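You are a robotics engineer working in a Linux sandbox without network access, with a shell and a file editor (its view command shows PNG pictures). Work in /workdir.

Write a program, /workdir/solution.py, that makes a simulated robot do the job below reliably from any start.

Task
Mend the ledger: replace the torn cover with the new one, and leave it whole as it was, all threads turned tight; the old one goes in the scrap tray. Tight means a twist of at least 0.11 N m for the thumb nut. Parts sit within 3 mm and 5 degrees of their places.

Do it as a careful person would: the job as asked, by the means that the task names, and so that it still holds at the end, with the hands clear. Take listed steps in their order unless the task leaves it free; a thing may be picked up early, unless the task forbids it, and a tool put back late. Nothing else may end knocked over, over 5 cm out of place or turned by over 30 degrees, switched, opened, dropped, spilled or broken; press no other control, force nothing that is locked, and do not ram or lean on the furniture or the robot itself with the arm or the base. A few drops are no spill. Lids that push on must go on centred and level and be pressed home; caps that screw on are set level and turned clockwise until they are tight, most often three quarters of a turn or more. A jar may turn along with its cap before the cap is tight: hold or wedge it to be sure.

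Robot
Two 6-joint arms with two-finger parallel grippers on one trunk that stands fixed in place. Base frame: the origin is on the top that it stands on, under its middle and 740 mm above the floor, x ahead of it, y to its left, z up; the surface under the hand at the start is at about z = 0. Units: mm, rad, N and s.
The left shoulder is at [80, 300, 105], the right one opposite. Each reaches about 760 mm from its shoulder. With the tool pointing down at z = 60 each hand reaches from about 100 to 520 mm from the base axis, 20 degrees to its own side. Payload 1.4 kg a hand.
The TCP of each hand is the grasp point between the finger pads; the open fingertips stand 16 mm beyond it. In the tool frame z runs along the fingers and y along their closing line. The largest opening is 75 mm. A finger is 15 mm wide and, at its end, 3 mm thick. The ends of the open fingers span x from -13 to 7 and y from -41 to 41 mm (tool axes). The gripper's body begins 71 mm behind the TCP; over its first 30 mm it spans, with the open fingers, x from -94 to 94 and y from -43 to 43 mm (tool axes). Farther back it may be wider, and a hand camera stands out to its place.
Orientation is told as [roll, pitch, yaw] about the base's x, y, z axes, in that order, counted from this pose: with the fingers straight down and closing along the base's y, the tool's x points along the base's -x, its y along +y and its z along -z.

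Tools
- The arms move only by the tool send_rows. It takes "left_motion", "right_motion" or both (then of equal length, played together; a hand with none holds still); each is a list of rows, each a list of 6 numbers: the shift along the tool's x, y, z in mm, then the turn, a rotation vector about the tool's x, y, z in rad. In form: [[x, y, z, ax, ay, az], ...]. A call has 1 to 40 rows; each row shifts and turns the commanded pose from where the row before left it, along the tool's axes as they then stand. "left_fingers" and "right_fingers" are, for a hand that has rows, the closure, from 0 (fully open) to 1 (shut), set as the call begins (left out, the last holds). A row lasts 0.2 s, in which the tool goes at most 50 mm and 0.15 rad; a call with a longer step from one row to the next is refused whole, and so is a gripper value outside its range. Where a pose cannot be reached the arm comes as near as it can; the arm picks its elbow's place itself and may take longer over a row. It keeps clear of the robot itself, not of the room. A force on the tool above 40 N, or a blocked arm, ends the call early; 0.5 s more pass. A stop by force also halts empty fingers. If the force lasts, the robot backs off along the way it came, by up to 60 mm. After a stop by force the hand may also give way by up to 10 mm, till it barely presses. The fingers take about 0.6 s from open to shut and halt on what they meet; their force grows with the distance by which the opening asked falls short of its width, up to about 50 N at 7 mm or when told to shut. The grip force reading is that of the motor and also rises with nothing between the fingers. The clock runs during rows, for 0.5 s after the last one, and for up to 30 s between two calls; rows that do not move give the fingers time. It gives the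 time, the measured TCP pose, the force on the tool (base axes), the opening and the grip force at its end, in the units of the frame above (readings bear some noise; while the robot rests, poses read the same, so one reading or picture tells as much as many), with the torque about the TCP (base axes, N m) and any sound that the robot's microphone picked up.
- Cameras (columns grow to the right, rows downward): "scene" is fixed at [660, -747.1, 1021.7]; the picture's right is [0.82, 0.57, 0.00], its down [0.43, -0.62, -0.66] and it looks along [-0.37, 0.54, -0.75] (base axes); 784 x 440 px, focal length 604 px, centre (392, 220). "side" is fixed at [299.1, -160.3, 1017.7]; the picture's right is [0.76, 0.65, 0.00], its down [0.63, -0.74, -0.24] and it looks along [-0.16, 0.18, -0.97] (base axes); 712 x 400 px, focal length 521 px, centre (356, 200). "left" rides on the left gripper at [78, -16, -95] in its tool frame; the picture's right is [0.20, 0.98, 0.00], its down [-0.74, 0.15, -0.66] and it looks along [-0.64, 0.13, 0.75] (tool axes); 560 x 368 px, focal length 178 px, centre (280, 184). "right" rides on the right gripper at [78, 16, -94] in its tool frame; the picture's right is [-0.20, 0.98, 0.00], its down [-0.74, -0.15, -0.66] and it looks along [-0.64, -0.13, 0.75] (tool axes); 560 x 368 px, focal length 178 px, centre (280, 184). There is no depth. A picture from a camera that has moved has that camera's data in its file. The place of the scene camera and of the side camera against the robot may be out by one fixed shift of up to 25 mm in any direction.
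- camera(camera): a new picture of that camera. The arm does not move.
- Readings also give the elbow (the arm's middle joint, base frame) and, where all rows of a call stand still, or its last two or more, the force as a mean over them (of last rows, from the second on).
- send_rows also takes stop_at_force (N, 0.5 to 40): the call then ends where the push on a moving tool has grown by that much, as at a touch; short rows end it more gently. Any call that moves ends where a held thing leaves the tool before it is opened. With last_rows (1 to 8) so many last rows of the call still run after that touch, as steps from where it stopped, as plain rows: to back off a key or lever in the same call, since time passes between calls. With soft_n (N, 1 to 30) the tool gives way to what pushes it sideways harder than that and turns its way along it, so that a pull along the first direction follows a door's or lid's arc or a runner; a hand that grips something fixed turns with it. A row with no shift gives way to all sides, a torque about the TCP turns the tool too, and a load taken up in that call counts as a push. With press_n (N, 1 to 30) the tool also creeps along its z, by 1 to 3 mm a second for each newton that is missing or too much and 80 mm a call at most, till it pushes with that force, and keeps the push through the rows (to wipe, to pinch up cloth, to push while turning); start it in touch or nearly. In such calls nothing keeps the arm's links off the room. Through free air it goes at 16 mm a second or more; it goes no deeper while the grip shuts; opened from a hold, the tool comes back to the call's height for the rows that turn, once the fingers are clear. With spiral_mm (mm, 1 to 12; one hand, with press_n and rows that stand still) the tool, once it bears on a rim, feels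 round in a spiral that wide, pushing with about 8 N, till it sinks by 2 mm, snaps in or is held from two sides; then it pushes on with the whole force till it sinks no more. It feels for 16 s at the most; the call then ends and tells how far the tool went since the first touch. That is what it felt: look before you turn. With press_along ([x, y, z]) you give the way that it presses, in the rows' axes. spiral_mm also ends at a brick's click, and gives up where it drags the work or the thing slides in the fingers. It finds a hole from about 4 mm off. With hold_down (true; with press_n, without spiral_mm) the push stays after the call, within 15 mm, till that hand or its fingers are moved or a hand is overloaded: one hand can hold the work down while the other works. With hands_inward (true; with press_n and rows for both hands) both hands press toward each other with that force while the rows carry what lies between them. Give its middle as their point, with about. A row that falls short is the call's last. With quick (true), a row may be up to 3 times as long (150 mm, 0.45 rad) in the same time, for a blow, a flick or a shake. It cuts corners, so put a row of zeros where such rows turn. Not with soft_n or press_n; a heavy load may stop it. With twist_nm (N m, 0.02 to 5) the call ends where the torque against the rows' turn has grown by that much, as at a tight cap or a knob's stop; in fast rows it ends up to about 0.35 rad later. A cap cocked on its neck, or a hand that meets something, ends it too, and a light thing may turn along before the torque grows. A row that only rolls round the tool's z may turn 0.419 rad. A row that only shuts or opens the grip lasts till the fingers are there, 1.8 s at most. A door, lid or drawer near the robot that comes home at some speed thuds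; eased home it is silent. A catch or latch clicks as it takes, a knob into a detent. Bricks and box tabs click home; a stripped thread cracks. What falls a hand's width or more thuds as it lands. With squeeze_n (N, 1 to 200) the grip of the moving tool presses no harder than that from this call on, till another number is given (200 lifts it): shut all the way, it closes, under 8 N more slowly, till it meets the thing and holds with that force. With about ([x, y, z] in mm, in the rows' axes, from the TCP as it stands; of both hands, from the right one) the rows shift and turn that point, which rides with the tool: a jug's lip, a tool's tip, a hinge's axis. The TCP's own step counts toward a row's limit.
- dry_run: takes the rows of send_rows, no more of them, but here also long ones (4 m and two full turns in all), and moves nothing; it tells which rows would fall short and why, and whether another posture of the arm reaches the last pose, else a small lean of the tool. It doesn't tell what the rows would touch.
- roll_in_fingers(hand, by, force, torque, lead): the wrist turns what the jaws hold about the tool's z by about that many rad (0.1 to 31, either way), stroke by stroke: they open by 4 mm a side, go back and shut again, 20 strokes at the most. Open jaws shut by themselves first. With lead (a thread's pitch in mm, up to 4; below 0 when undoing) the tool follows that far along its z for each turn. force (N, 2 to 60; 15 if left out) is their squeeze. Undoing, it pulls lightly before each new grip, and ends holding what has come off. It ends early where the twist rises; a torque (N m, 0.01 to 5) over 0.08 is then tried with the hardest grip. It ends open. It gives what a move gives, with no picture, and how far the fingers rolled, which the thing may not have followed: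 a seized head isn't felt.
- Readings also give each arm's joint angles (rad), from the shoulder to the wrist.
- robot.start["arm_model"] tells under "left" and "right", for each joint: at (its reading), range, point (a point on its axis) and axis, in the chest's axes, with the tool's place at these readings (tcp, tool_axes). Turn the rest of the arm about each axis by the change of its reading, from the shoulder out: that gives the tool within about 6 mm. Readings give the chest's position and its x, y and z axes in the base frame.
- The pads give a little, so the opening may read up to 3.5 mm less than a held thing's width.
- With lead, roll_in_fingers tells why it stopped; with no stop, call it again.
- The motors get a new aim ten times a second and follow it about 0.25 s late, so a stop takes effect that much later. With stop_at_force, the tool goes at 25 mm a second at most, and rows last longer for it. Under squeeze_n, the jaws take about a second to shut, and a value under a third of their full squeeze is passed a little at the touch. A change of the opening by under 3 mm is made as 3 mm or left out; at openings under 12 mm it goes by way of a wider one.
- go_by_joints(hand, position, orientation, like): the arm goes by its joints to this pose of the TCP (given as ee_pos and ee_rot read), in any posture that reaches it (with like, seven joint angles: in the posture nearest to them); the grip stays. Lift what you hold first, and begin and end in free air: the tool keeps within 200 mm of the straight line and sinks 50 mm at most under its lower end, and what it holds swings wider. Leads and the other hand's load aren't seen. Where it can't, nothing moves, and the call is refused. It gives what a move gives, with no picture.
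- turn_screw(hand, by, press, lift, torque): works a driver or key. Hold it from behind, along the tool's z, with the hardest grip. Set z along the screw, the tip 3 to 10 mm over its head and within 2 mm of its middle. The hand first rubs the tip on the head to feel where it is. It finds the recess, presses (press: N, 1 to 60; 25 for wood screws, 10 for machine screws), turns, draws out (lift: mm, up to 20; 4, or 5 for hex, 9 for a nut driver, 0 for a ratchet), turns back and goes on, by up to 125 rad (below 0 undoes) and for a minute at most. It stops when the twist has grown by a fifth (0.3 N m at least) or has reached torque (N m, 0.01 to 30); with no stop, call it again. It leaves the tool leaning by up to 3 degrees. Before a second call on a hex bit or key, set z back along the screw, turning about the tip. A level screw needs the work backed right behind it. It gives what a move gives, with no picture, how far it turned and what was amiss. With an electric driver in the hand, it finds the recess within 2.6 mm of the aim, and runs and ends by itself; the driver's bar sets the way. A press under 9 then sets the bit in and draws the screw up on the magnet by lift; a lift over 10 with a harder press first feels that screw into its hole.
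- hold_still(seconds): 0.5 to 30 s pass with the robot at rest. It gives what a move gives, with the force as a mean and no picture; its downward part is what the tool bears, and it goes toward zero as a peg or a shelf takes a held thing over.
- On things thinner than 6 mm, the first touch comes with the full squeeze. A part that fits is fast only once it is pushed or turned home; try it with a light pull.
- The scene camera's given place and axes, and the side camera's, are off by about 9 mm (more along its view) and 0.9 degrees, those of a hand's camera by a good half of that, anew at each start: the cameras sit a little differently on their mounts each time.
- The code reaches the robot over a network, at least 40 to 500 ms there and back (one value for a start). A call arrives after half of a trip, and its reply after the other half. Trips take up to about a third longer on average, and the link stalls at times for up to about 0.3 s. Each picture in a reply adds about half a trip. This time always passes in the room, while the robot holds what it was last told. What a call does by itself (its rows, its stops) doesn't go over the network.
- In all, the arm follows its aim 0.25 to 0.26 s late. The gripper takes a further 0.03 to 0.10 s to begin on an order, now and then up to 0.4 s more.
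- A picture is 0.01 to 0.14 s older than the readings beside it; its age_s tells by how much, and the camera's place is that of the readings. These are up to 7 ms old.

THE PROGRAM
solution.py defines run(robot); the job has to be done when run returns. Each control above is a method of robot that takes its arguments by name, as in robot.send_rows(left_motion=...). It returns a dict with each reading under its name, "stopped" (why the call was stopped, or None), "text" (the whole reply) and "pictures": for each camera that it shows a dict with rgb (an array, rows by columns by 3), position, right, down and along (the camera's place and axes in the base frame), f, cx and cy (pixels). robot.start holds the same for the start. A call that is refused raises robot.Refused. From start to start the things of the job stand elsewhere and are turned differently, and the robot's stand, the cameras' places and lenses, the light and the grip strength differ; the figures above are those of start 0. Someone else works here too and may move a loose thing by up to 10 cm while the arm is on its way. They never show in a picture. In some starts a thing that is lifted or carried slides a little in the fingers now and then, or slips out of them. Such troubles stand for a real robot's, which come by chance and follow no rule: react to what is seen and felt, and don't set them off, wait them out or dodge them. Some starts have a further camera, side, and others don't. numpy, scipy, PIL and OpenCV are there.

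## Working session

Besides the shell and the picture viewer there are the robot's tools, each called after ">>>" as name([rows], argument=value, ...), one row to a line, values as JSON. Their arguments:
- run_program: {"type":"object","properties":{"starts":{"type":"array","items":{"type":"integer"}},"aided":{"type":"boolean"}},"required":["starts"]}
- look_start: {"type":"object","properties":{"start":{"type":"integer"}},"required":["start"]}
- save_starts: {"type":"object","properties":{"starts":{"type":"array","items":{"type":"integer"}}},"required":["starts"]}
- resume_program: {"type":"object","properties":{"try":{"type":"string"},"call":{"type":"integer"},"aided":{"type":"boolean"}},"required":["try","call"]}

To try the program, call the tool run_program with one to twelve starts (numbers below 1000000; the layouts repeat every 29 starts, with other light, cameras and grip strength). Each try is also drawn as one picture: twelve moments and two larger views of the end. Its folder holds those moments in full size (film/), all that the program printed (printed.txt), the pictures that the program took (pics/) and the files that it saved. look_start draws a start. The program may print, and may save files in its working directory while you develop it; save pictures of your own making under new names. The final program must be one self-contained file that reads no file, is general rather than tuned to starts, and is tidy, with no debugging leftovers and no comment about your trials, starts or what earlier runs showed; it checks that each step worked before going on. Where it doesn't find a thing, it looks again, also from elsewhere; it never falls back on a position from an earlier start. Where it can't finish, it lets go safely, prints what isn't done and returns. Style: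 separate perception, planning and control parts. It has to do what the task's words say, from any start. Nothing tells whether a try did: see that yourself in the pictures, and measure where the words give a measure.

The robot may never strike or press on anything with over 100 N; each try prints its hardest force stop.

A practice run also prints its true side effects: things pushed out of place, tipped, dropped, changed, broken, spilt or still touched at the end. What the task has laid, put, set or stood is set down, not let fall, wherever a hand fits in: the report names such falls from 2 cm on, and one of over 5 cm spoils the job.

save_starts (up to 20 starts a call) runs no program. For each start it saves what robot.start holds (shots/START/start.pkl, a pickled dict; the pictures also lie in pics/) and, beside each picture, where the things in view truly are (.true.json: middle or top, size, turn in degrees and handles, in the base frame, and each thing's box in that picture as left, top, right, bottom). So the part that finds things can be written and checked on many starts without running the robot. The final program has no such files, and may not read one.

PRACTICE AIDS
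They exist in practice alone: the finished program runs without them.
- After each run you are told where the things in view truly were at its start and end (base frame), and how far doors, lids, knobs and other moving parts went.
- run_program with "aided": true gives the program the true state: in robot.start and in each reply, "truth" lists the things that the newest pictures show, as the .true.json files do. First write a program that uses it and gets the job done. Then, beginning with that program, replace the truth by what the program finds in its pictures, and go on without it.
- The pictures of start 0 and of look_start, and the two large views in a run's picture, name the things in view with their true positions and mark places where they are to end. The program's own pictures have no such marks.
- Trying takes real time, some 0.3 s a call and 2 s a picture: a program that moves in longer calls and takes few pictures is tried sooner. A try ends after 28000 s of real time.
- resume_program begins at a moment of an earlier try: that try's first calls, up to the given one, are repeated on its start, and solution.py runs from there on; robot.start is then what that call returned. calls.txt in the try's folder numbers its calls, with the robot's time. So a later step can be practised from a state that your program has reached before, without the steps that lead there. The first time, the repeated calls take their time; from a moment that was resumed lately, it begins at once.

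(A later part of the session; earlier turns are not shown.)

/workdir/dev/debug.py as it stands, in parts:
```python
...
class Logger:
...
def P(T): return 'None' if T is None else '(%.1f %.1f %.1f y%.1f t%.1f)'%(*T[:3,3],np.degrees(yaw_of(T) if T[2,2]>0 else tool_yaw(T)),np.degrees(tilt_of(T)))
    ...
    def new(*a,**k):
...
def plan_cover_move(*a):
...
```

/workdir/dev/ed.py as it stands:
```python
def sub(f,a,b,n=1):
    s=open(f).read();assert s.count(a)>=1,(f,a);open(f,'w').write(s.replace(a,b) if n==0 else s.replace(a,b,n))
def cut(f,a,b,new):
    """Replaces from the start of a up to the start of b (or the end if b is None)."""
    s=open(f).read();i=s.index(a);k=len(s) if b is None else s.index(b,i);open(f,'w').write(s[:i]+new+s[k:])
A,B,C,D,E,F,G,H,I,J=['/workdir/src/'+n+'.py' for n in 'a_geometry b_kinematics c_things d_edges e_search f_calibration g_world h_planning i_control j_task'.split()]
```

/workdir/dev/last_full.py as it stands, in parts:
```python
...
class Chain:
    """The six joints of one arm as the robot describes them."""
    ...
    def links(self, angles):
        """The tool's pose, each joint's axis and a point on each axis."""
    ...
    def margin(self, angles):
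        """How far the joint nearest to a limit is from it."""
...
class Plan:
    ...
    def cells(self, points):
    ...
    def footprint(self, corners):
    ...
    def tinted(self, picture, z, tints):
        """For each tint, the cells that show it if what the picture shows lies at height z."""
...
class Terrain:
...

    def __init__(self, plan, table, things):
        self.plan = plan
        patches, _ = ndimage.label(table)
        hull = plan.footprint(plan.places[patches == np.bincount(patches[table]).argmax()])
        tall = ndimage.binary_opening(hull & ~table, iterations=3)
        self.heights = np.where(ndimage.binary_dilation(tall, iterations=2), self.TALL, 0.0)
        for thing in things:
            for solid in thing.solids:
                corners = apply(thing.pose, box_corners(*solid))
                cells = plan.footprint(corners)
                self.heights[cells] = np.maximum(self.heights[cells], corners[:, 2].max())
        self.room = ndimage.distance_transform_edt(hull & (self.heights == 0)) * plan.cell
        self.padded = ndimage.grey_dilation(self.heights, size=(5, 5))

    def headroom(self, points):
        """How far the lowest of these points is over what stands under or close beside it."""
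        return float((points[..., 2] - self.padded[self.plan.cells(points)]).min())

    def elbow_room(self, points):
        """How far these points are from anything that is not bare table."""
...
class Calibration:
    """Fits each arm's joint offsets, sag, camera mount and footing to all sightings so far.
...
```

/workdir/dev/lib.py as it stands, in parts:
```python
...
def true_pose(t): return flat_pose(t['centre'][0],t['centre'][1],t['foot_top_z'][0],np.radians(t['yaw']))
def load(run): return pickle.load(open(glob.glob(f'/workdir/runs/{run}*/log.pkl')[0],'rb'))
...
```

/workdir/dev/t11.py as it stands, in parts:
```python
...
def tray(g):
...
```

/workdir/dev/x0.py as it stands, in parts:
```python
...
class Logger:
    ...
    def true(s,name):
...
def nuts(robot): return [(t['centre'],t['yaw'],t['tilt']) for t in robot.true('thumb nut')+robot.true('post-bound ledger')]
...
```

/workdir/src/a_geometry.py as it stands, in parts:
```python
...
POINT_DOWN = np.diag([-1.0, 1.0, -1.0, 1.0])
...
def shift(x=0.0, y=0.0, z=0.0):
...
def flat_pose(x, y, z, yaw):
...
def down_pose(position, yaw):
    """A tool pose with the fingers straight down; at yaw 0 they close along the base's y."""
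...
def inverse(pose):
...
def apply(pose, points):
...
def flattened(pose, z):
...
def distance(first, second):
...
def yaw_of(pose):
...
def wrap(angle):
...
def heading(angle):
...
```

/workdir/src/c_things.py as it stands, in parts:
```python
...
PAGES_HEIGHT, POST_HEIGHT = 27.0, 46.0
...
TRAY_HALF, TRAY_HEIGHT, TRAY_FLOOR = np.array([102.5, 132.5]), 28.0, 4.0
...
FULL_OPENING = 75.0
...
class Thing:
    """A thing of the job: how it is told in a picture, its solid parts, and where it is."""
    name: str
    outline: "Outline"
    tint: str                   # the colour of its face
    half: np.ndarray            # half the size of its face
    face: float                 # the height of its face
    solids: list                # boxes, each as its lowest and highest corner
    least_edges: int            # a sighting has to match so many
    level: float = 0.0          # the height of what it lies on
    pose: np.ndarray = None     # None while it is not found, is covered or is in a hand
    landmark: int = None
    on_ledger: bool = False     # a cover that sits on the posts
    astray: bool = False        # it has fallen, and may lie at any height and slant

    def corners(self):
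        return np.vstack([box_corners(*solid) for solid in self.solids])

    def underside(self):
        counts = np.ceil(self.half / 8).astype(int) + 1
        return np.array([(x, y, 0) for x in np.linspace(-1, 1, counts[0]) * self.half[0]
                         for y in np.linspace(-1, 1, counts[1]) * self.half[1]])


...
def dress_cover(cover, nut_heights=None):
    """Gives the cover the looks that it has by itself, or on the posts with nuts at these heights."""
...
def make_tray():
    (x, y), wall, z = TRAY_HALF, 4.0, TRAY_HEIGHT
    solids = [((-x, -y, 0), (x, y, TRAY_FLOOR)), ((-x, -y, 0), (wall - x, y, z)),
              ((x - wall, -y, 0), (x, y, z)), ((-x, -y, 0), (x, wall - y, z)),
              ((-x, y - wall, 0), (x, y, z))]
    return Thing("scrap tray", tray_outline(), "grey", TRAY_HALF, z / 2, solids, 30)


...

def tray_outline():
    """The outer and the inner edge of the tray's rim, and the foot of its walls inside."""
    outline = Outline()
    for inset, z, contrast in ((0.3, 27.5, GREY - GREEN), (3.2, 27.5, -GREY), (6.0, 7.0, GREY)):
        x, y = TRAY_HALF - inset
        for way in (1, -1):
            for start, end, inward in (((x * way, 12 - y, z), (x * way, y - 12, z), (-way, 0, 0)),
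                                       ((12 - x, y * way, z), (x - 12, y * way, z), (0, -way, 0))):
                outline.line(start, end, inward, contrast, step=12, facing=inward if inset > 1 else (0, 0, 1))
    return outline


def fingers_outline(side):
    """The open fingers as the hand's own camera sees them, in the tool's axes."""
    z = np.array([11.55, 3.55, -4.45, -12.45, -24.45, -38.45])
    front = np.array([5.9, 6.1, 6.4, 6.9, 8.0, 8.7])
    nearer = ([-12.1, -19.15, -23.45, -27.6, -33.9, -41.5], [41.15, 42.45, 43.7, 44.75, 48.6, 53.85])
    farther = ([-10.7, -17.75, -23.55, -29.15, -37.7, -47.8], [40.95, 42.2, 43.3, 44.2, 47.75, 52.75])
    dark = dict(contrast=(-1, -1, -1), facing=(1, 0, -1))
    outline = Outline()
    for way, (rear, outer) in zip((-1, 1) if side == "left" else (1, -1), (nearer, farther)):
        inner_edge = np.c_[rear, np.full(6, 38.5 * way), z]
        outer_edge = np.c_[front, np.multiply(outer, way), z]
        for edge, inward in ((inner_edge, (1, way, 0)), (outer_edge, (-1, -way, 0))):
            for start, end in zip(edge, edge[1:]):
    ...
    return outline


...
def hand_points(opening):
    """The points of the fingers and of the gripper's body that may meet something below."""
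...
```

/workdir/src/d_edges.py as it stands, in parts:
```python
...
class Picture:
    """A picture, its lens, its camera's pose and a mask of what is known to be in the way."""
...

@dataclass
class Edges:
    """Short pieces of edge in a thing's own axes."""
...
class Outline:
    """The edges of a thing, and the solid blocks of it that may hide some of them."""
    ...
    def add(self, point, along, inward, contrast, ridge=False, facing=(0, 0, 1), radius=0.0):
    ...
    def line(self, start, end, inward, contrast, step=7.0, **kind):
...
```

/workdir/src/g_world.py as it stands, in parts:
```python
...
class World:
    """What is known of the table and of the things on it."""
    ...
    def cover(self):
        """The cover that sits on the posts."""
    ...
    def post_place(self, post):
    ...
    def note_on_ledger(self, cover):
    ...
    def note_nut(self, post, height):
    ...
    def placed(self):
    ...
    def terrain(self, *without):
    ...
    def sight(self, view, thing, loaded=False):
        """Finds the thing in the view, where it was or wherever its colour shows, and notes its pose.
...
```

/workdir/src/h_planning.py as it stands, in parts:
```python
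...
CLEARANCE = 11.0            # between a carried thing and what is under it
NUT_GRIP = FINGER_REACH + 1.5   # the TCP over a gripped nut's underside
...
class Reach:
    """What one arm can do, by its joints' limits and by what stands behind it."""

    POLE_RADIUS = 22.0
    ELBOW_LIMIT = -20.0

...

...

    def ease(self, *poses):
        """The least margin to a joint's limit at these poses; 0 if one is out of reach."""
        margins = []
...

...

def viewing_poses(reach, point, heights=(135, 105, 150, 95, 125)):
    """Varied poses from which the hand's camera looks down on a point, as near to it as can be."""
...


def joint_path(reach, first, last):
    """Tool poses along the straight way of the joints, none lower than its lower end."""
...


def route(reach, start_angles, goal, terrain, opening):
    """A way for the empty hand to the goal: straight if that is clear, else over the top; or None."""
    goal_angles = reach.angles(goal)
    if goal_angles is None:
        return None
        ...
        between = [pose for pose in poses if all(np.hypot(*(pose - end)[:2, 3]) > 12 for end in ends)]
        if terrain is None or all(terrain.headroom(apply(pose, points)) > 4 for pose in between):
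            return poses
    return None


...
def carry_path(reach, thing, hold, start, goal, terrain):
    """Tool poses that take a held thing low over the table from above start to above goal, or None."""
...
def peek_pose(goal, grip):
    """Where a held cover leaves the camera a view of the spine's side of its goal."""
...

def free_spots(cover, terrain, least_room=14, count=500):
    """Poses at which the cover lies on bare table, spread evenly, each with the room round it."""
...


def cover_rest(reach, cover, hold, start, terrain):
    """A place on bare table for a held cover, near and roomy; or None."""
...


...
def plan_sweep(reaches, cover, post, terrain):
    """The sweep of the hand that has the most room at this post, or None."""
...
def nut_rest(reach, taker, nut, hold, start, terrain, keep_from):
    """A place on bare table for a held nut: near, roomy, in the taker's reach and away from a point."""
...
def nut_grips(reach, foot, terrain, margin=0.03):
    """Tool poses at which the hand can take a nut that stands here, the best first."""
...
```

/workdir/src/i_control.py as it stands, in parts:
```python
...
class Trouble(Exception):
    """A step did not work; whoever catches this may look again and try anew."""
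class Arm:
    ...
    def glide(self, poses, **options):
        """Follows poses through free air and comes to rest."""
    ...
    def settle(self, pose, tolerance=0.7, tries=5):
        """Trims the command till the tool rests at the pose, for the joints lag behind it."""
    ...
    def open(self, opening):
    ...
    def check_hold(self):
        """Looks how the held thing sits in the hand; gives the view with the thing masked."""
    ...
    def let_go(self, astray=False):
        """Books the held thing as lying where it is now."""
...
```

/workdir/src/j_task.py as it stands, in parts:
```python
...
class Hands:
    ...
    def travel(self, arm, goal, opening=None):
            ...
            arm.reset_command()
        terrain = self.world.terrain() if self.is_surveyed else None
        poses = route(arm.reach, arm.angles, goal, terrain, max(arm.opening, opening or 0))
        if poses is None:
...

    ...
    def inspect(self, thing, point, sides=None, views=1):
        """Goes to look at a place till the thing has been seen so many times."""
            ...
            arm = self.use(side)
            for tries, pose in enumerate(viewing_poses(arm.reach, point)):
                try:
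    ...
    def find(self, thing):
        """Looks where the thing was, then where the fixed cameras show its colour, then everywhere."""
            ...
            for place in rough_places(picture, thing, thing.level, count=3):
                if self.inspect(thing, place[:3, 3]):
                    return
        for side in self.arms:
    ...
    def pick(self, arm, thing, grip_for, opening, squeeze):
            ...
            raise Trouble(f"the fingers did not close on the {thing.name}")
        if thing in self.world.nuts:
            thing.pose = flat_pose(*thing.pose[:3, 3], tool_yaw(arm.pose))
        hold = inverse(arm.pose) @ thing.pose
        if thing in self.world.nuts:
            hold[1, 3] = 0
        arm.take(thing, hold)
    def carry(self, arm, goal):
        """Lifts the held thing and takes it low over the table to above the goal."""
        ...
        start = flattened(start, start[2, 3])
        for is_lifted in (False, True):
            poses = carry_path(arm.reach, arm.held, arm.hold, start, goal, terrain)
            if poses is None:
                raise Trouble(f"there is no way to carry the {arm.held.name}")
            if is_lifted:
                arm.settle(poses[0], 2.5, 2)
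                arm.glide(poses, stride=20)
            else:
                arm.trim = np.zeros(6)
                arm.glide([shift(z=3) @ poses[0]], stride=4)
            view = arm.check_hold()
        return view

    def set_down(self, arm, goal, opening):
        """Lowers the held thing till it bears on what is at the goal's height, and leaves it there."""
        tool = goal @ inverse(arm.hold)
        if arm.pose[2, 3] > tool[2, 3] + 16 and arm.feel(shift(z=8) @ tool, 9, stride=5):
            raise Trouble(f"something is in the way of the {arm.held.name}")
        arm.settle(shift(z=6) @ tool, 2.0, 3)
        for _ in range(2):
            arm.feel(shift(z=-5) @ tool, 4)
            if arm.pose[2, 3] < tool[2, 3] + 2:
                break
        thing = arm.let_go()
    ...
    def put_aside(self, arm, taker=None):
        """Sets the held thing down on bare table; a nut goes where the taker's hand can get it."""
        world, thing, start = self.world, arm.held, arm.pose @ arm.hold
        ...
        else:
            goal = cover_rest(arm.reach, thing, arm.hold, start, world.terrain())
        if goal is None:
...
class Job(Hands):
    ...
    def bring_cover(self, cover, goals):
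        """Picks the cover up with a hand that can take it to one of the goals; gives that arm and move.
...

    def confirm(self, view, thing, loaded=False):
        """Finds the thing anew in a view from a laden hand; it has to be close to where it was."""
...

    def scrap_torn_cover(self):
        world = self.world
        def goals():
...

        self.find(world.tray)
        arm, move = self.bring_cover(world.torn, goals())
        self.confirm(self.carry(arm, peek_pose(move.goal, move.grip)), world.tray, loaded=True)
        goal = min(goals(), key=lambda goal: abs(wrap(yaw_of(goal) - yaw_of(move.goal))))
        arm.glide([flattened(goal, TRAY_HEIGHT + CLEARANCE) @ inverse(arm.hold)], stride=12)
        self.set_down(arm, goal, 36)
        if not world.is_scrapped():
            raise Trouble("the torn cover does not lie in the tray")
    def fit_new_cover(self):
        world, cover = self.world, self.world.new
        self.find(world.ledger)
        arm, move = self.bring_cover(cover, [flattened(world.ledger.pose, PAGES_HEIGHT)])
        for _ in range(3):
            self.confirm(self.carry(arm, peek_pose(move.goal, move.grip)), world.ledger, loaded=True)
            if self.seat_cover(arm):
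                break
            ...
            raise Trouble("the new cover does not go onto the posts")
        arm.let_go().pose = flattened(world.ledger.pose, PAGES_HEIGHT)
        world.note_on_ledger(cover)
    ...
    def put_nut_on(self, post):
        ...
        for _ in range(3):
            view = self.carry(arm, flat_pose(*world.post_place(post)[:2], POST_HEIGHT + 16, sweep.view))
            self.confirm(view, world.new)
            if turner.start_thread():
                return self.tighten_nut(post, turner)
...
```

```bash
cd /workdir; grep -B14 -A12 "no way to carry" runs/019_start0/trace.txt | cut -c1-190; echo ------; grep -B6 -A3 "did not get" runs/019_start3/trace.txt | cut -c1-190; echo -----;  grep -B6 -A6 "slipped" runs/019_start3/trace.txt runs/019_start6/trace.txt -h | cut -c1-190
```

```text
 64 comes_up False (275.6 124.8 60.8 y74.7 t0.3) [-0.8  0.5 -0.7] <406 142 39 y97 t0> <267 125 44 y120 t0>
 66 sight l torn cover True (355.1 67.8 27.0 y97.0 t0.0) 107/1.00 <345 64 27 y97 t0>
 66 nut on post 44.3 exp 44.1 <406 142 39 y97 t0> <267 125 44 y120 t0>
 68   send l {'opening': 0, 'twist_nm': 0.11} (276.5 127.9 61.7 y73.9 t0.6) lag [0.0 0.7 1.1 | -0.5 0.4 1.2] F [ 0.6 -0.6 -1.5] M [-0.12 -0.26 -0.04] w 23.0 
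 69   send l {} (276.3 128.0 61.7 y74.1 t0.6) lag [0.2 0.8 6.1 | -0.7 0.3 1.2] F [-1.45 -0.03 -2.59] M [-0.17 -0.21 -0.05] w 23.0 
 70   send l {} (276.6 129.0 62.0 y74.3 t0.5) lag [-1.0 0.4 8.8 | -0.7 -0.1 1.0] F [-0.09 -0.41 -4.83] M [-0.12  0.07 -0.02] w 23.0 
 71 comes_up False (277.3 128.6 61.8 y74.3 t0.4) [ 0.4 -0.6  1.3] <407 142 39 y97 t0> <268 126 45 y-11 t0>
 73   send l {'opening': 0, 'twist_nm': 0.11} (276.5 127.7 61.1 y74.2 t0.5) lag [0.1 0.6 2.3 | -0.5 0.5 1.0] F [-1.1  0.2 -0.2] M [ 0.02 -0.04 -0.06] w 22.8 
 74   send l {} (275.6 129.1 63.5 y74.5 t0.7) lag [-1.3 1.5 4.7 | -0.8 0.1 0.6] F [-0.53  0.23 -1.9 ] M [-0.02 -0.03  0.01] w 22.8 
 75   send l {} (276.2 129.4 66.2 y74.6 t0.7) lag [-1.7 0.9 5.0 | -0.8 0.1 0.6] F [-0.01  0.16 -1.48] M [-0.02 -0.01 -0.03] w 22.8 
 75 comes_up True (276.2 129.4 66.2 y74.6 t0.7) [-0.01  0.16 -1.48] <407 142 39 y97 t0> <267 128 50 y-142 t1>
 75 == put_aside t=254 left
 75 == carry t=254 left
 77 held thumb nut [0.0 -0.3 1.4 | 0.0 -0.0 -0.0] <407 142 39 y97 t0> <266 129 55 y-142 t1>
 77 !! trouble there is no way to carry the thumb nut
 77 == clear_hands t=256
 77 == put_aside t=256 left
 77 == carry t=256 left
 79 held thumb nut [0.0 -0.3 1.5 | 0.0 -0.0 -0.0] <407 142 39 y97 t0> <266 130 56 y-142 t0>
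 79   settled [-0.7 -0.2 -0.7 | -0.2 0.1 0.0]
 81 held thumb nut [0.0 -0.2 1.8 | 0.0 -0.0 -0.0] <407 142 39 y97 t0> <162 143 7 y145 t0>
 81 == set_down t=265 left 42
 82   settled [-0.5 0.1 -0.5 | -0.3 -0.1 0.4]
 83   send l {'stop_at_force': 4} (171.9 137.7 16.5 y1.4 t0.5) lag [-1.1 3.5 0.2 | -0.4 -0.2 0.3] F [ 2.7 -0.8 -0.8] M [ 0.01 -0.04 -0.04] w 22.8 STOP row 5 (left hand): the force on the too
 84   send l {'stop_at_force': 4} (171.9 137.4 16.3 y1.4 t0.5) lag [-1.1 3.4 -0.0 | -0.3 -0.2 0.4] F [-0.2  0.4 -1.2] M [-0.01  0.04  0.03] w 22.8 STOP row 2 (left hand): the force on the to
 85   send l {'opening': 42} (171.6 137.3 16.3 y1.3 t0.5) lag [-0.7 3.1 -0.0 | -0.3 -0.2 0.4] F [0.72 0.01 0.03] M [0.03 0.02 0.01] w 41.7 
 87 sight l thumb nut True (173.4 137.6 0.0 y1.4 t0.0) 23/1.00 <407 142 39 y97 t0> <164 134 0 y145 t0>
------
214 sight r scrap tray False  30/0.50 22/0.26 19/0.21 23/0.23 18/0.28 19/0.30 9/0.13 16/0.23 24/0.26 18/0.20 44/0.52 48/0.55 45/0.52 41/0.49 48/0.55 44/0.52 48/0.55 48/0.55 44/0.52 
216 sight r scrap tray False  45/0.70 49/0.69 48/0.67 48/0.67 44/0.70 49/0.69 44/0.70 48/0.67 48/0.67 46/0.72 
220 sight l scrap tray False  59/0.80 29/0.40 15/0.22 32/0.44 18/0.23 27/0.33 30/0.40 34/0.40 33/0.38 33/0.38 59/0.80 59/0.80 59/0.80 59/0.80 59/0.80 59/0.80 59/0.80 59/0.80 59/0.80 
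222 sight l scrap tray False  63/0.66 66/0.74 65/0.73 65/0.73 66/0.74 63/0.66 62/0.66 62/0.66 63/0.66 62/0.65 41/0.46 40/0.44 41/0.46 29/0.33 37/0.40 37/0.40 22/0.39 25/0.49 25/0.49 
224 sight l scrap tray False  11/0.79 63/0.44 64/0.44 64/0.44 34/0.24 64/0.44 63/0.44 53/0.36 43/0.30 57/0.40 
226 sight l scrap tray False  0/0.00 41/0.33 47/0.37 42/0.33 46/0.38 49/0.40 34/0.27 39/0.33 34/0.28 42/0.33 
227 !! trouble the left arm did not get where it was sent
228 !! trouble the left arm did not get where it was sent
229 !! trouble the left arm did not get where it was sent
230 !! trouble the left arm did not get where it was sent
231 !! trouble the left arm did not get where it was sent
232 !! trouble the left arm did not get where it was sent
232 == clear_hands t=610
233   send l {'opening': 42} (53.6 87.2 149.5 y-99.9 t11.1) lag [0.2 -0.2 -0.0 | 0.2 0.1 0.0] F [21.85 -1.12  2.23] M [0.13 0.87 1.92] w 40.5 
233 STEP scrap_torn_cover at call 233
233 == find t=611 torn cover
234 !! trouble the left arm did not get where it was sent
235 !! trouble the left arm did not get where it was sent
236 !! trouble the left arm did not get where it was sent
237 !! trouble the left arm did not get where it was sent
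240 sight l torn cover True (251.3 220.7 17.5 y90.5 t9.1) 52/0.47 115/0.87 62/0.42 36/0.43 15/0.23 <239 222 4 y91 t9>
240 == scrap_torn_cover t=623
240 == find t=623 scrap tray
--
266 sight l torn cover True (247.0 198.2 31.2 y90.3 t12.7) 131/0.89 108/0.74 57/0.46 32/0.27 50/0.33 <237 201 4 y91 t12>
266 == scrap_torn_cover t=661
266 == find t=661 scrap tray
268 sight l scrap tray False  57/0.79 31/0.42 18/0.23 23/0.34 22/0.28 20/0.25 19/0.27 32/0.37 28/0.34 31/0.42 57/0.79 57/0.79 57/0.79 57/0.79 57/0.79 57/0.79 57/0.79 57/0.79 57/0.79 
270 sight l scrap tray False  64/0.64 64/0.64 64/0.64 64/0.64 66/0.71 64/0.64 64/0.64 64/0.64 64/0.64 64/0.64 29/0.30 26/0.28 39/0.41 24/0.26 25/0.27 27/0.30 20/0.32 20/0.38 26/0.29 
274 sight r scrap tray False  0/0.00 34/0.53 33/0.54 34/0.62 32/0.53 29/0.53 33/0.60 35/0.55 31/0.54 30/0.59 
275 !! trouble the right arm did not get where it was sent
276 !! trouble the right arm did not get where it was sent
278 sight r scrap tray False  0/0.00 
280 sight r scrap tray False  29/0.45 49/0.56 46/0.53 45/0.52 49/0.56 44/0.51 44/0.51 46/0.53 45/0.52 44/0.51 18/0.21 16/0.19 16/0.20 18/0.23 18/0.24 18/0.23 9/0.32 9/0.20 13/0.23 
282 sight r scrap tray True (265.2 220.6 0.0 y89.5 t0.0) 45/0.73 46/0.66 46/0.66 46/0.66 50/0.81 46/0.66 40/0.73 47/0.67 46/0.66 39/0.85 <255 245 0 y90 t0>
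-----
187   send l {'opening': 46} (247.8 272.5 83.4 y-1.4 t12.3) lag [-0.6 0.5 -1.8 | -0.4 0.1 0.0] F [ 0.9  -0.33  0.12] M [0.05 0.02 0.01] w 45.5 
189 sight l torn cover True (243.9 199.2 31.8 y90.1 t12.6) 110/0.80 32/0.19 37/0.33 21/0.32 11/0.31 <234 202 4 y90 t12>
191 sight l torn cover True (243.9 199.0 31.9 y90.0 t12.5) 93/0.74 32/0.45 29/0.38 20/0.17 8/0.17 <234 202 4 y90 t12>
192   settled [-0.2 0.4 0.2 | -0.0 -0.1 -0.1]
194   send l {'opening': 0} (245.7 270.2 37.9 y-1.1 t12.8) lag [0.5 -0.0 -2.7 | 0.2 -0.3 0.0] F [0.9  0.26 1.84] M [-0.05  0.04  0.01] w 25.5 
194 == carry t=523 left
195 !! trouble the torn cover slipped from the left hand
195 == clear_hands t=526
196   send l {'opening': 42} (244.2 268.0 61.3 y0.1 t0.6) lag [0.0 0.2 0.0 | 0.0 0.0 -0.1] F [-0.21  0.22 -0.22] M [-0.02 -0.03 -0.04] w 42.3 
197 STEP scrap_torn_cover at call 197
197 == find t=529 torn cover
197   reset [0.4 0.5 1.2 | -0.1 0.2 -0.1]
200 sight l torn cover False  87/0.56 21/0.14 26/0.20 50/0.30 56/0.40 
--
311   send l {'opening': 46} (269.3 324.1 81.5 y-0.0 t11.4) lag [-0.5 0.2 0.6 | -0.3 -0.4 -0.5] F [-1.66  0.06 -0.5 ] M [ 0.01 -0.02 -0.01] w 46.4 
313 sight l torn cover True (267.9 252.3 30.3 y90.6 t12.1) 101/0.78 55/0.40 34/0.31 18/0.21 19/0.21 <283 252 4 y91 t12>
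315 sight l torn cover True (267.8 252.5 30.7 y90.6 t12.0) 94/0.82 30/0.38 27/0.26 40/0.56 36/0.34 <283 252 4 y91 t12>
316   settled [0.4 0.2 0.7 | 0.2 0.2 -0.1]
318   send l {'opening': 0} (269.5 323.9 36.7 y-0.4 t12.2) lag [-0.4 -1.1 -0.9 | -0.2 -0.2 0.2] F [1.87 0.32 1.47] M [-0.09  0.07 -0.01] w 25.4 
318 == carry t=790 left
319 !! trouble the torn cover slipped from the left hand
319 == clear_hands t=793
320   send l {'opening': 42} (268.3 321.3 59.8 y0.8 t0.5) lag [-0.2 0.5 0.1 | 0.1 -0.1 -0.1] F [0.83 0.08 0.15] M [0.06 0.   0.03] w 42.1 
321 STEP scrap_torn_cover at call 321
321 == find t=796 torn cover
321   reset [0.9 0.1 3.1 | 0.0 0.2 -0.0]
324 sight l torn cover False  70/0.51 52/0.27 60/0.39 29/0.22 50/0.34 
```

```bash
cd /workdir; python -c "
import cv2,numpy as np
a=cv2.imread('start0/pics/000_scene.png');b=cv2.imread('start0/pics/000_side.png')
a=cv2.resize(a,None,fx=1.5,fy=1.5);b=cv2.resize(b,(a.shape[1],int(b.shape[0]*a.shape[1]/b.shape[1])));cv2.imwrite('view/m.png',np.vstack([a,b]))"
```

```text
(no output)
```

View /workdir/view/m.png

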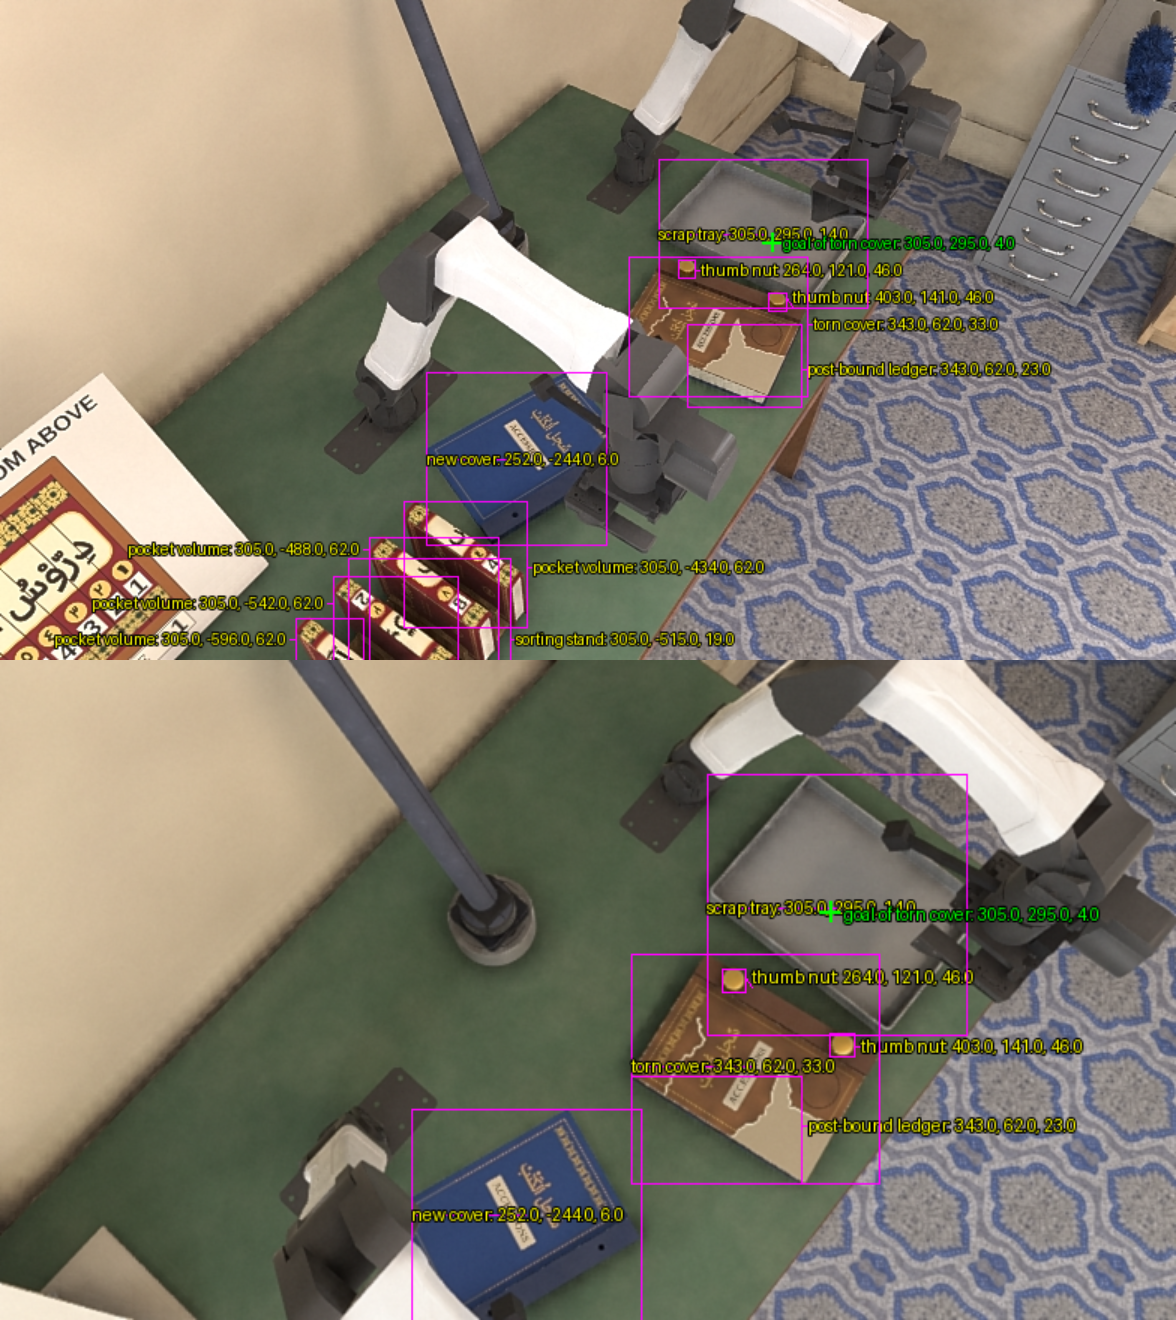

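```bash
cd /workdir/dev; grep -l "plan_cover_move" *.py; for f in t6.py t7.py t8.py; do echo "## $f"; cat $f | head -50; done
```

```text
debug.py
last_full.py
## t6.py
from lib import *
def ok(ch,T,m=.03):
    q=ch.solve(T);return q is not None and ch.margin(q)>m
for s in range(29):
    T=json.load(open(f'../shots/{s}/pics/000_scene.true.json'))['things'];st=pickle.load(open(f'../shots/{s}/start.pkl','rb'))
    ch={h:Chain(st,h) for h in('left','right')}
    g=lambda n:[t for t in T if t['name']==n]
    O=true_pose(g('post-bound ledger')[0]);N=true_pose(g('new cover')[0]);tr=g('scrap tray')[0];bk=max(g('pocket volume'),key=lambda t:t['centre'][1])
    out=f"{s:2d} L({O[0,3]:.0f},{O[1,3]:.0f},{np.degrees(yaw_of(O)):.0f}) N({N[0,3]:.0f},{N[1,3]:.0f},{np.degrees(yaw_of(N)):.0f}) T({tr['centre'][0]:.0f},{tr['centre'][1]:.0f},{tr['yaw']:.0f}) B{bk['centre'][1]:.0f} |"
    for h in ch:
        out+=' '+h[0].upper()+':'
        for p in apply(O,POSTS):
            rad=np.arctan2(*(p-ch[h].foot)[1::-1]);v=[ok(ch[h],down_pose((p[0],p[1],75),rad+a)) for a in np.arange(-24,25)*.1]
            best=max([len(list(k)) for f,k in itertools.groupby(v) if f]+[0]);out+=f' n{best*.1:.1f}'
        for nm,X,z in(('l',O,80),('n',N,76)):
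            out+=' '+nm+''.join('+-'[i] if ok(ch[h],down_pose(apply(X,(69,0,z))*[1,1,0]+[0,0,z],yaw_of(X)+d)) else '.' for i,d in enumerate((np.pi/2,-np.pi/2)))
    print(out)
print(ch['left'].foot,ch['left'].limits,ch['right'].limits)
## t7.py
from lib import *
# colour statistics relative to the table, per class
def lc(c): 
    l=np.log(np.asarray(c,float)+8);return np.array([l[0]-l[1],l[2]-l[1],l.mean()])
S={}
def med(p,pts):
    X=apply(inverse(p.pose),pts);ok=p.shows(X)
    if ok.sum()<len(pts)*.3: return None
    return np.median(p.sample(p.project(X[ok])[None])[0],0)
def grid(x0,x1,y0,y1,z): return np.array([(x,y,z) for x in np.linspace(x0,x1,12) for y in np.linspace(y0,y1,12)])
for s in range(40):
    T=json.load(open(f'../shots/{s}/pics/000_scene.true.json'))['things'];st=pickle.load(open(f'../shots/{s}/start.pkl','rb'))
    g=lambda n:true_pose([t for t in T if t['name']==n][0])
    for cam in('scene','side'):
        p=Picture(st['pictures'][cam]);X=apply(inverse(p.pose),np.array([(x,y,0) for x in range(100,440,8) for y in range(-600,600,8)]));C=p.sample(p.project(X[p.shows(X)])[None])[0]
        C=C[(C[:,1]>C[:,0])&(C[:,1]>C[:,2])];ref=np.median(C,0);S.setdefault('table',[]).append(lc(ref))
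        for n,pts in(('new',apply(g('new cover'),grid(-60,40,-80,80,3))),('torn',apply(g('torn cover'),grid(-40,40,-60,80,3))),('tray',apply(g('scrap tray'),grid(-70,70,-100,100,4))),('floor',grid(620,700,-200,200,0))):
            c=med(p,pts)
            if c is not None: S.setdefault(n,[]).append(lc(c)-lc(ref))
for n,v in S.items(): v=np.array(v);print(n,len(v),np.percentile(v,[5,25,50,75,95],axis=0).T.tolist().__repr__()[:0],*np.percentile(v,[5,25,50,75,95],axis=0).T)
mont([f'/workdir/shots/{s}/pics/000_scene.png' for s in(1,2,7,13,18,21,27,33,36)],'/workdir/view/m.png',3,.62,labels=[1,2,7,13,18,21,27,33,36])
## t8.py
from lib import *
from shape import tune
P,O,W=pickle.load(open('p010.pkl','rb'))
def pic(i):
    p=Picture.__new__(Picture);p.__dict__=P[i][0];return p
T=W@true_pose([t for t in P[2][1] if t['name']=='scrap tray'][0]);o=tray_outline()
for i in P:
    p=pic(i);X=inverse(p.pose)@T
    if len(o.seen_from(p,X).points)>25:
        f=fit_outline(o,p,X,[5,5,1,.005,.005,.03]);print(i,f.matched,round(f.share,2),twist_of(inverse(X)@f.pose)[[0,1,5]],end=' | ')
# colours in hand pictures
def lc(c): 
    l=np.log(np.asarray(c,float)+8);return np.array([l[0]-l[1],l[2]-l[1],l.mean()])
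def med(p,pts):
    X=apply(inverse(p.pose),pts);ok=p.shows(X)
    if ok.sum()<len(pts)*.3: return None
    return np.median(p.sample(p.project(X[ok])[None])[0],0)
def grid(x0,x1,y0,y1,z): return np.array([(x,y,z) for x in np.linspace(x0,x1,12) for y in np.linspace(y0,y1,12)])
S={};print()
for s in range(40):
    T=json.load(open(f'../shots/{s}/pics/000_scene.true.json'))['things'];st=pickle.load(open(f'../shots/{s}/start.pkl','rb'))
    g=lambda n:true_pose([t for t in T if t['name']==n][0])
    for cam in('left','right'):
        p=Picture(st['pictures'][cam]);C=p.rgb[:150].reshape(-1,3)
        C=C[(C[:,1]>C[:,0]*1.03)&(C[:,1]>C[:,2]*1.05)];ref=np.median(C,0);S.setdefault('table',[]).append(lc(ref))
        for n,pts in(('new',apply(g('new cover'),grid(-60,40,-80,80,3))),('torn',apply(g('torn cover'),grid(-40,40,-60,80,3))),('tray',apply(g('scrap tray'),grid(-70,70,-100,100,4)))):
            c=med(p,pts)
            if c is not None: S.setdefault(n,[]).append(lc(c)-lc(ref))
for n,v in S.items(): v=np.array(v);print(n,len(v),*np.percentile(v,[0,5,25,50,75,95,100],axis=0).T)
for i in(121,125,129,95,135):
    p=pic(i);print(i,'page',lc(med(p,apply(O,grid(-70,75,-100,100,0)))) if i>120 else '',[lc(c) for t in P[i][1] if t['name']=='thumb nut' for c in[med(p,apply(W@true_pose(t),grid(-7,7,-7,7,13)))] if c is not None])
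```

```bash
cd /workdir; cat > dev/z5.py <<'EOF'
import sys;sys.path.insert(0,'dev')
from ed import *
cut(C,'def tray_outline():','def fingers_outline','''def tray_outline():
    """The outer edge of the tray's rim, where it stands out from the table by being less green."""
    (x, y), z = TRAY_HALF - 0.3, TRAY_HEIGHT - 0.5
    outline = Outline()
    for way in (1, -1):
        for start, end, inward in (((x * way, 12 - y, z), (x * way, y - 12, z), (-way, 0, 0)),
                                   ((12 - x, y * way, z), (x - 12, y * way, z), (0, -way, 0))):
            outline.line(start, end, inward, (1, -1.85, 1), facing=np.add(inward, (0, 0, -0.1)))
    return outline


''')
sub(C,'TRAY_HALF, z / 2, solids, 30)','TRAY_HALF, z / 2, solids, 24)')
sub(C,'''    landmark: int = None
''','''    refuge: np.ndarray = None   # where a cover can be put back if it does not get to its goal
    landmark: int = None
''')
cut(H,'    POLE_RADIUS = 22.0','    def ease(','''    POLE_RADIUS, WRIST_RADIUS = 22.0, 70.0
    ELBOW_LIMIT, WRIST_LIMIT = -20.0, 20.0      # the least x of each

    def __init__(self, side, calibration):
        self.side, self.calibration, self.chain = side, calibration, calibration.chains[side]
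        self.outward = 1 if side == "left" else -1

    def angles(self, pose, margin=0.015):
        """Joint angles for the pose, unless the arm would be near a limit, the pole or the wall."""
        angles = self.calibration.angles(self.side, pose)
        if angles is None or self.chain.margin(angles) < margin:
            return None
        tool, _, points = self.chain.links(angles)
        elbow, wrist = points[2], points[4]
        pole = inverse(tool)[:2, :2] @ -tool[:2, 3]
        gap = min(np.linalg.norm(np.maximum(np.abs(pole) - (94, 35), 0)),
                  np.linalg.norm(wrist[:2]) - self.WRIST_RADIUS)
        is_clear = gap > self.POLE_RADIUS and elbow[0] > self.ELBOW_LIMIT and wrist[0] > self.WRIST_LIMIT
        return angles if is_clear else None

''')
cut(H,'def viewing_poses(','def joint_path','''def viewing_poses(reach, point, terrain):
    """Varied poses from which the hand's camera looks down on a point, as near to it as can be."""
    bearing, hand = reach.bearing(point), hand_points(FULL_OPENING)
    for roll, z in ((0.0, 135), (1.4, 105), (0.6, 150), (-1.4, 95), (-0.6, 125)):
        for short in (0, 30, 60, 90, 120, 160):
            place = point * (1, 1, 0) + 30 * heading(bearing + roll) - short * heading(bearing)
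            pose = down_pose(place + (0, 0, z), bearing + roll)
            is_safe = place[0] > 110 and (terrain is None or terrain.headroom(apply(pose, hand)) > 12)
            if is_safe and reach.angles(pose, 0.03) is not None:
                yield pose
                break


''')
sub(H,'''        if terrain is None or all(terrain.headroom(apply(pose, points)) > 4 for pose in between):
            return poses
''','''        if all(map(is_clear, between)):
            return poses
''')
sub(H,'''    goal_angles = reach.angles(goal)
    if goal_angles is None:''','''    def is_clear(pose):
        return terrain.headroom(apply(pose, points)) > 4 and reach.angles(pose, -0.1) is not None

    goal_angles = reach.angles(goal)
    if goal_angles is None:''')
sub(H,"(terrain is None or terrain.headroom(apply(pose, hand)) > 12)","terrain.headroom(apply(pose, hand)) > 12")
cut(H,'def cover_rest(','@dataclass\nclass Sweep','')
sub(H,'def free_spots(cover, terrain, least_room=14, count=500):','def free_spots(cover, terrain, least_room=14, count=500):')
sub(J,'''        terrain = self.world.terrain() if self.is_surveyed else None
        poses = route(arm.reach, arm.angles, goal, terrain, max(arm.opening, opening or 0))''','''        poses = route(arm.reach, arm.angles, goal, self.world.terrain(), max(arm.opening, opening or 0))''')
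sub(J,'viewing_poses(arm.reach, point)','viewing_poses(arm.reach, point, self.world.terrain())')
sub(J,'''                if self.inspect(thing, place[:3, 3]):
                    return''','''                if self.world.terrain().is_open(place[:3, 3]) and self.inspect(thing, place[:3, 3]):
                    return''')
sub(J,'''        if thing in self.world.nuts:
            hold[1, 3] = 0
        arm.take''','''        if thing in self.world.nuts:
            hold[1, 3] = 0
        elif not thing.astray:
            thing.refuge = thing.pose @ shift(-26 if thing.on_ledger else 0)
        arm.take''')
cut(J,'        for is_lifted in (False, True):','    def set_down','''        poses = carry_path(arm.reach, arm.held, arm.hold, start, goal, terrain)
        if poses is None:
            raise Trouble(f"there is no way to carry the {arm.held.name}")
        arm.trim = np.zeros(6)
        arm.glide([shift(z=3) @ poses[0]], stride=4)
        arm.check_hold()
        poses = carry_path(arm.reach, arm.held, arm.hold, start, goal, terrain) or poses
        arm.settle(poses[0], 2.5, 2)
        arm.glide(poses, stride=20)
        return arm.check_hold()

    def approach(self, arm, target, place_for):
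        """Carries the held thing to a place by its target, and finds the target anew from there."""
        for _ in range(3):
            before = target.pose
            if not self.world.sight(self.carry(arm, place_for()), target, arm.held not in self.world.nuts):
                break
            if distance(before, target.pose) < 20:
                return
        raise Trouble(f"the {target.name} is not where it was")

''')
sub(J,'''            goal = cover_rest(arm.reach, thing, arm.hold, start, world.terrain())''','''            goal = thing.refuge''')
sub(J,'"""Sets the held thing down on bare table; a nut goes where the taker\'s hand can get it."""','"""Puts a held cover back, or a held nut on the table where the taker\'s hand can get it."""')
cut(J,'    def confirm(','    def scrap_torn_cover','')
sub(J,'''        self.confirm(self.carry(arm, peek_pose(move.goal, move.grip)), world.tray, loaded=True)
        goal = min(goals(), key=lambda goal: abs(wrap(yaw_of(goal) - yaw_of(move.goal))))
        arm.glide([flattened(goal, TRAY_HEIGHT + CLEARANCE) @ inverse(arm.hold)], stride=12)
        self.set_down(arm, goal, 36)
''','''        self.approach(arm, world.tray, lambda: peek_pose(goal(), move.grip))
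        arm.glide([flattened(goal(), TRAY_HEIGHT + CLEARANCE) @ inverse(arm.hold)], stride=12)
        self.set_down(arm, goal(), 36)
''')
sub(J,'''        self.find(world.tray)
        arm, move''','''        def goal():
            return min(goals(), key=lambda goal: abs(wrap(yaw_of(goal) - yaw_of(move.goal))))

        self.find(world.tray)
        arm, move''')
sub(J,'''        self.find(world.ledger)
        arm, move = self.bring_cover(cover, [flattened(world.ledger.pose, PAGES_HEIGHT)])
        for _ in range(3):
            self.confirm(self.carry(arm, peek_pose(move.goal, move.grip)), world.ledger, loaded=True)
''','''
        def goal():
            return flattened(world.ledger.pose, PAGES_HEIGHT)

        self.find(world.ledger)
        arm, move = self.bring_cover(cover, [goal()])
        for _ in range(3):
            self.approach(arm, world.ledger, lambda: peek_pose(goal(), move.grip))
''')
sub(J,"arm.let_go().pose = flattened(world.ledger.pose, PAGES_HEIGHT)","arm.let_go().pose = goal()")
sub(J,'''            view = self.carry(arm, flat_pose(*world.post_place(post)[:2], POST_HEIGHT + 16, sweep.view))
            self.confirm(view, world.new)
''','''            self.approach(arm, world.new,
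                          lambda: flat_pose(*world.post_place(post)[:2], POST_HEIGHT + 16, sweep.view))
''')
cut(E,'    def __init__(self, plan, table, things):','        for thing in things:','''    def __init__(self, plan, table, things):
        self.plan, self.top = plan, np.zeros(plan.shape, bool)
        if table.any():
            patches, _ = ndimage.label(table)
            self.top = plan.footprint(plan.places[patches == np.bincount(patches[table]).argmax()])
        tall = ndimage.binary_opening(self.top & ~table, iterations=3)
        self.heights = np.where(ndimage.binary_dilation(tall, iterations=2), self.TALL, 0.0)
''')
sub(E,'ndimage.distance_transform_edt(hull & (self.heights == 0))','ndimage.distance_transform_edt(self.top & (self.heights == 0))')
sub(E,'''    def headroom(self''','''    def is_open(self, point):
        """Whether a thing of the job could lie at this point."""
        cell = self.plan.cells(point)
        return bool(self.top[cell] and self.heights[cell] < self.TALL)

    def headroom(self''')
EOF
python dev/z5.py; grep -n "is_surveyed\|def terrain" -A1 src/*.py | head -40
```

```text
src/g_world.py:80:    def terrain(self, *without):
src/g_world.py-81-        for thing in self.placed():
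--
src/j_task.py:17:        self.is_surveyed = False
src/j_task.py-18-        self.practised = set()
--
src/j_task.py:42:        self.is_surveyed = True
src/j_task.py-43-
--
src/j_task.py:399:        if not self.is_surveyed:
src/j_task.py-400-            return self.survey, (), []
```

```bash
cd /workdir; cat > dev/z5.py <<'EOF'
import sys;sys.path.insert(0,'dev')
from ed import *
sub(G,'''        for thing in self.placed():
            under =''','''        """The terrain without these things. Once the table is mapped, what lies on it adds to the map."""
        for thing in self.placed() if self.table.any() else []:
            under =''')
EOF
python dev/z5.py
cat > dev/plan_all.py <<'EOF'
"""Plans the whole job on true poses for each layout."""
from lib import *
def world_for(s):
    st=pickle.load(open(f'/workdir/shots/{s}/start.pkl','rb'));T=json.load(open(f'/workdir/shots/{s}/pics/000_scene.true.json'))['things']
    ch={h:Chain(st,h) for h in('left','right')};cal=Calibration(st,ch);w=World(cal)
    g=lambda n:[t for t in T if t['name']==n]
    w.torn.pose=flattened(true_pose(g('torn cover')[0]),27);w.ledger.pose=flattened(w.torn.pose,0);w.new.pose=flattened(true_pose(g('new cover')[0]),0);w.tray.pose=flattened(true_pose(g('scrap tray')[0]),0)
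    p=Picture(st['pictures']['scene']);m=w.plan.tinted(p,0,['green'])[0]>0;m=ndimage.binary_opening(m,iterations=2);P=w.plan.places
    front=np.percentile(P[m][:,0],99.7);bk=max(g('pocket volume'),key=lambda t:t['centre'][1])['centre']
    t=(P[...,0]<front)&(P[...,1]<w.tray.pose[1,3]+165)
    t&=~((np.abs(P[...,0]-80)<40)&(np.abs(np.abs(P[...,1])-300)<100));t&=np.hypot(P[...,0]+20,P[...,1])>75
    t&=~((np.abs(P[...,0]-bk[0]-10)<90)&(P[...,1]<bk[1]+25));w.table=t
    return w,{h:Reach(h,cal) for h in ch},front
def job(s):
    w,R,front=world_for(s);rs=list(R.values());out=f'{s:2d} f{front:.0f}';sw=[]
    for post in(0,1):
        k=plan_sweep(rs,w.cover,post,w.terrain());sw.append(k)
        if k is None: return out+' NO SWEEP'
        out+=f' {k.side[0]}{k.high-k.low:.1f}';w.note_nut(post,None);hold=shift(z=NUT_GRIP)@POINT_DOWN
        start=down_pose((*w.post_place(post)[:2],51+NUT_GRIP),k.high)@hold
        r=nut_rest(R[k.side],R[k.side],w.nuts[post],hold,start,w.terrain(),w.new.pose[:2,3])
        if r is None: return out+' NO REST'
        w.nuts[post].pose=r;out+=' (%.0f,%.0f r%.0f)'%(*r[:2,3],w.terrain(w.nuts[post]).elbow_room(r[None,:3,3]))
    goals=[w.tray.pose@flat_pose(0,0,TRAY_FLOOR,t)@shift(x=-4) for t in(0,np.pi)]
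    for cover,goals in((w.torn,goals),(w.new,[flattened(w.ledger.pose,27)])):
        for n in range(3):
            m=plan_cover_move(rs,cover,goals,w.terrain(cover))
            if m is None: return out+f' NO MOVE {cover.name}'
            dress_cover(cover);cover.pose=m.goal;cover.level=m.goal[2,3];out+=' '+m.side[0].upper()
            if m.is_last: break
            out+='(%.0f,%.0f r%.0f)'%(*m.goal[:2,3],w.terrain(cover).elbow_room(apply(m.goal,cover.underside())))
        out+=' |'
    w.note_on_ledger(w.new)
    for post in(0,1):
        k=plan_sweep(rs,w.cover,post,w.terrain());nut=w.nuts[post];gr=nut_grips(R[k.side],nut.pose[:3,3],w.terrain(nut))
        if not gr: return out+' NO NUT GRIP'
        start=flattened(gr[0]@hold,0);nut.pose=None
        ok=carry_path(R[k.side],nut,hold,start,flat_pose(*w.post_place(post)[:2],POST_HEIGHT+16,k.view),w.terrain());out+=' ok' if ok else ' NO CARRY';w.note_nut(post,39)
    v=[len(list(viewing_poses(min(rs,key=lambda r:np.linalg.norm(r.chain.foot-p)),p,w.terrain()))) for p in(w.tray.pose[:3,3],w.ledger.pose[:3,3])]
    return out+f' views {v}'
if __name__=='__main__':
    from multiprocessing import Pool
    with Pool(2) as P:
        for l in P.imap(job,[int(a) for a in sys.argv[1:]] or range(29)): print(l,flush=True)
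EOF
cd dev; time OMP_NUM_THREADS=1 python plan_all.py
```

```text
 0 f485 l4.0 (160,130 r60) l4.0 (90,110 r61) L | NO MOVE new cover
 1 f480 l4.0 (80,120 r61) l4.0 (310,90 r55) L | R(290,-300 r40) R | NO CARRY ok views [5, 5]
 2 f510 l4.0 (250,250 r45) l4.0 (450,200 r60) L | R(260,-120 r47) L | NO CARRY ok views [5, 5]
 3 f455 l4.0 (120,80 r59) l4.0 (380,100 r40) NO MOVE torn cover
 4 f445 l4.0 (120,80 r65) l4.0 (130,10 r57) NO MOVE torn cover
 5 f520 l4.0 (110,80 r65) l4.0 (360,40 r55) L | R | ok ok views [5, 5]
 6 f520 l4.0 (50,130 r50) l4.0 (390,130 r60) NO MOVE torn cover
 7 f495 l4.0 (180,130 r60) l4.0 (310,160 r35) L | R(170,-105 r14) L | NO CARRY ok views [5, 5]
 8 f520 l4.0 (130,120 r45) l4.0 (380,70 r60) L | NO MOVE new cover
 9 f440 l4.0 (140,80 r62) l4.0 (380,100 r45) NO MOVE torn cover
10 f470 l4.0 (210,200 r45) l4.0 (370,170 r63) NO MOVE torn cover
11 f510 l4.0 (10,150 r67) l4.0 (390,130 r65) L | NO MOVE new cover
12 f495 l4.0 (320,140 r55) l4.0 (390,100 r63) L | R(290,-270 r40) R | ok ok views [5, 5]
13 f455 l4.0 (110,90 r57) l4.0 (360,90 r55) NO MOVE torn cover
14 f510 l4.0 (380,130 r60) l4.0 (450,140 r55) NO MOVE torn cover
15 f475 l4.0 (160,130 r60) l4.0 (280,160 r35) L | R(275,-195 r27) L | ok ok views [5, 5]
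16 f505 l4.0 (160,120 r65) l4.0 (230,140 r55) L | R | NO CARRY ok views [5, 5]
17 f515 l4.0 (120,90 r52) l4.0 (390,30 r65) L | R | NO CARRY ok views [5, 5]
18 f460 l3.8 (260,210 r35) l4.0 (400,180 r60) NO MOVE torn cover
19 f510 l4.0 (180,130 r62) l4.0 (420,160 r30) L | R(260,-195 r25) L | ok ok views [5, 5]
20 f500 l4.0 (200,140 r55) l4.0 (350,140 r50) L | R | NO CARRY ok views [5, 5]
21 f520 l4.0 (240,250 r35) l4.0 (470,220 r50) L | NO MOVE new cover
22 f480 l4.0 (150,100 r43) l4.0 (420,90 r60) NO MOVE torn cover
23 f475 l4.0 (80,130 r42) l4.0 (360,80 r61) NO MOVE torn cover
24 f505 l4.0 (110,90 r49) l4.0 (420,30 r65) L | R | ok ok views [5, 5]
25 f480 l4.0 (90,110 r71) l4.0 (420,40 r55) L | R(275,-300 r55) R | NO CARRY ok views [5, 5]
26 f520 l4.0 (210,130 r65) l4.0 (330,150 r45) L | NO MOVE new cover
27 f515 l4.0 (150,30 r58) l4.0 (330,20 r61) NO MOVE torn cover
28 f490 l4.0 (90,110 r50) l4.0 (430,120 r60) L | NO MOVE new cover
real	0m51.543s
user	1m39.021s
sys	0m0.303s
```

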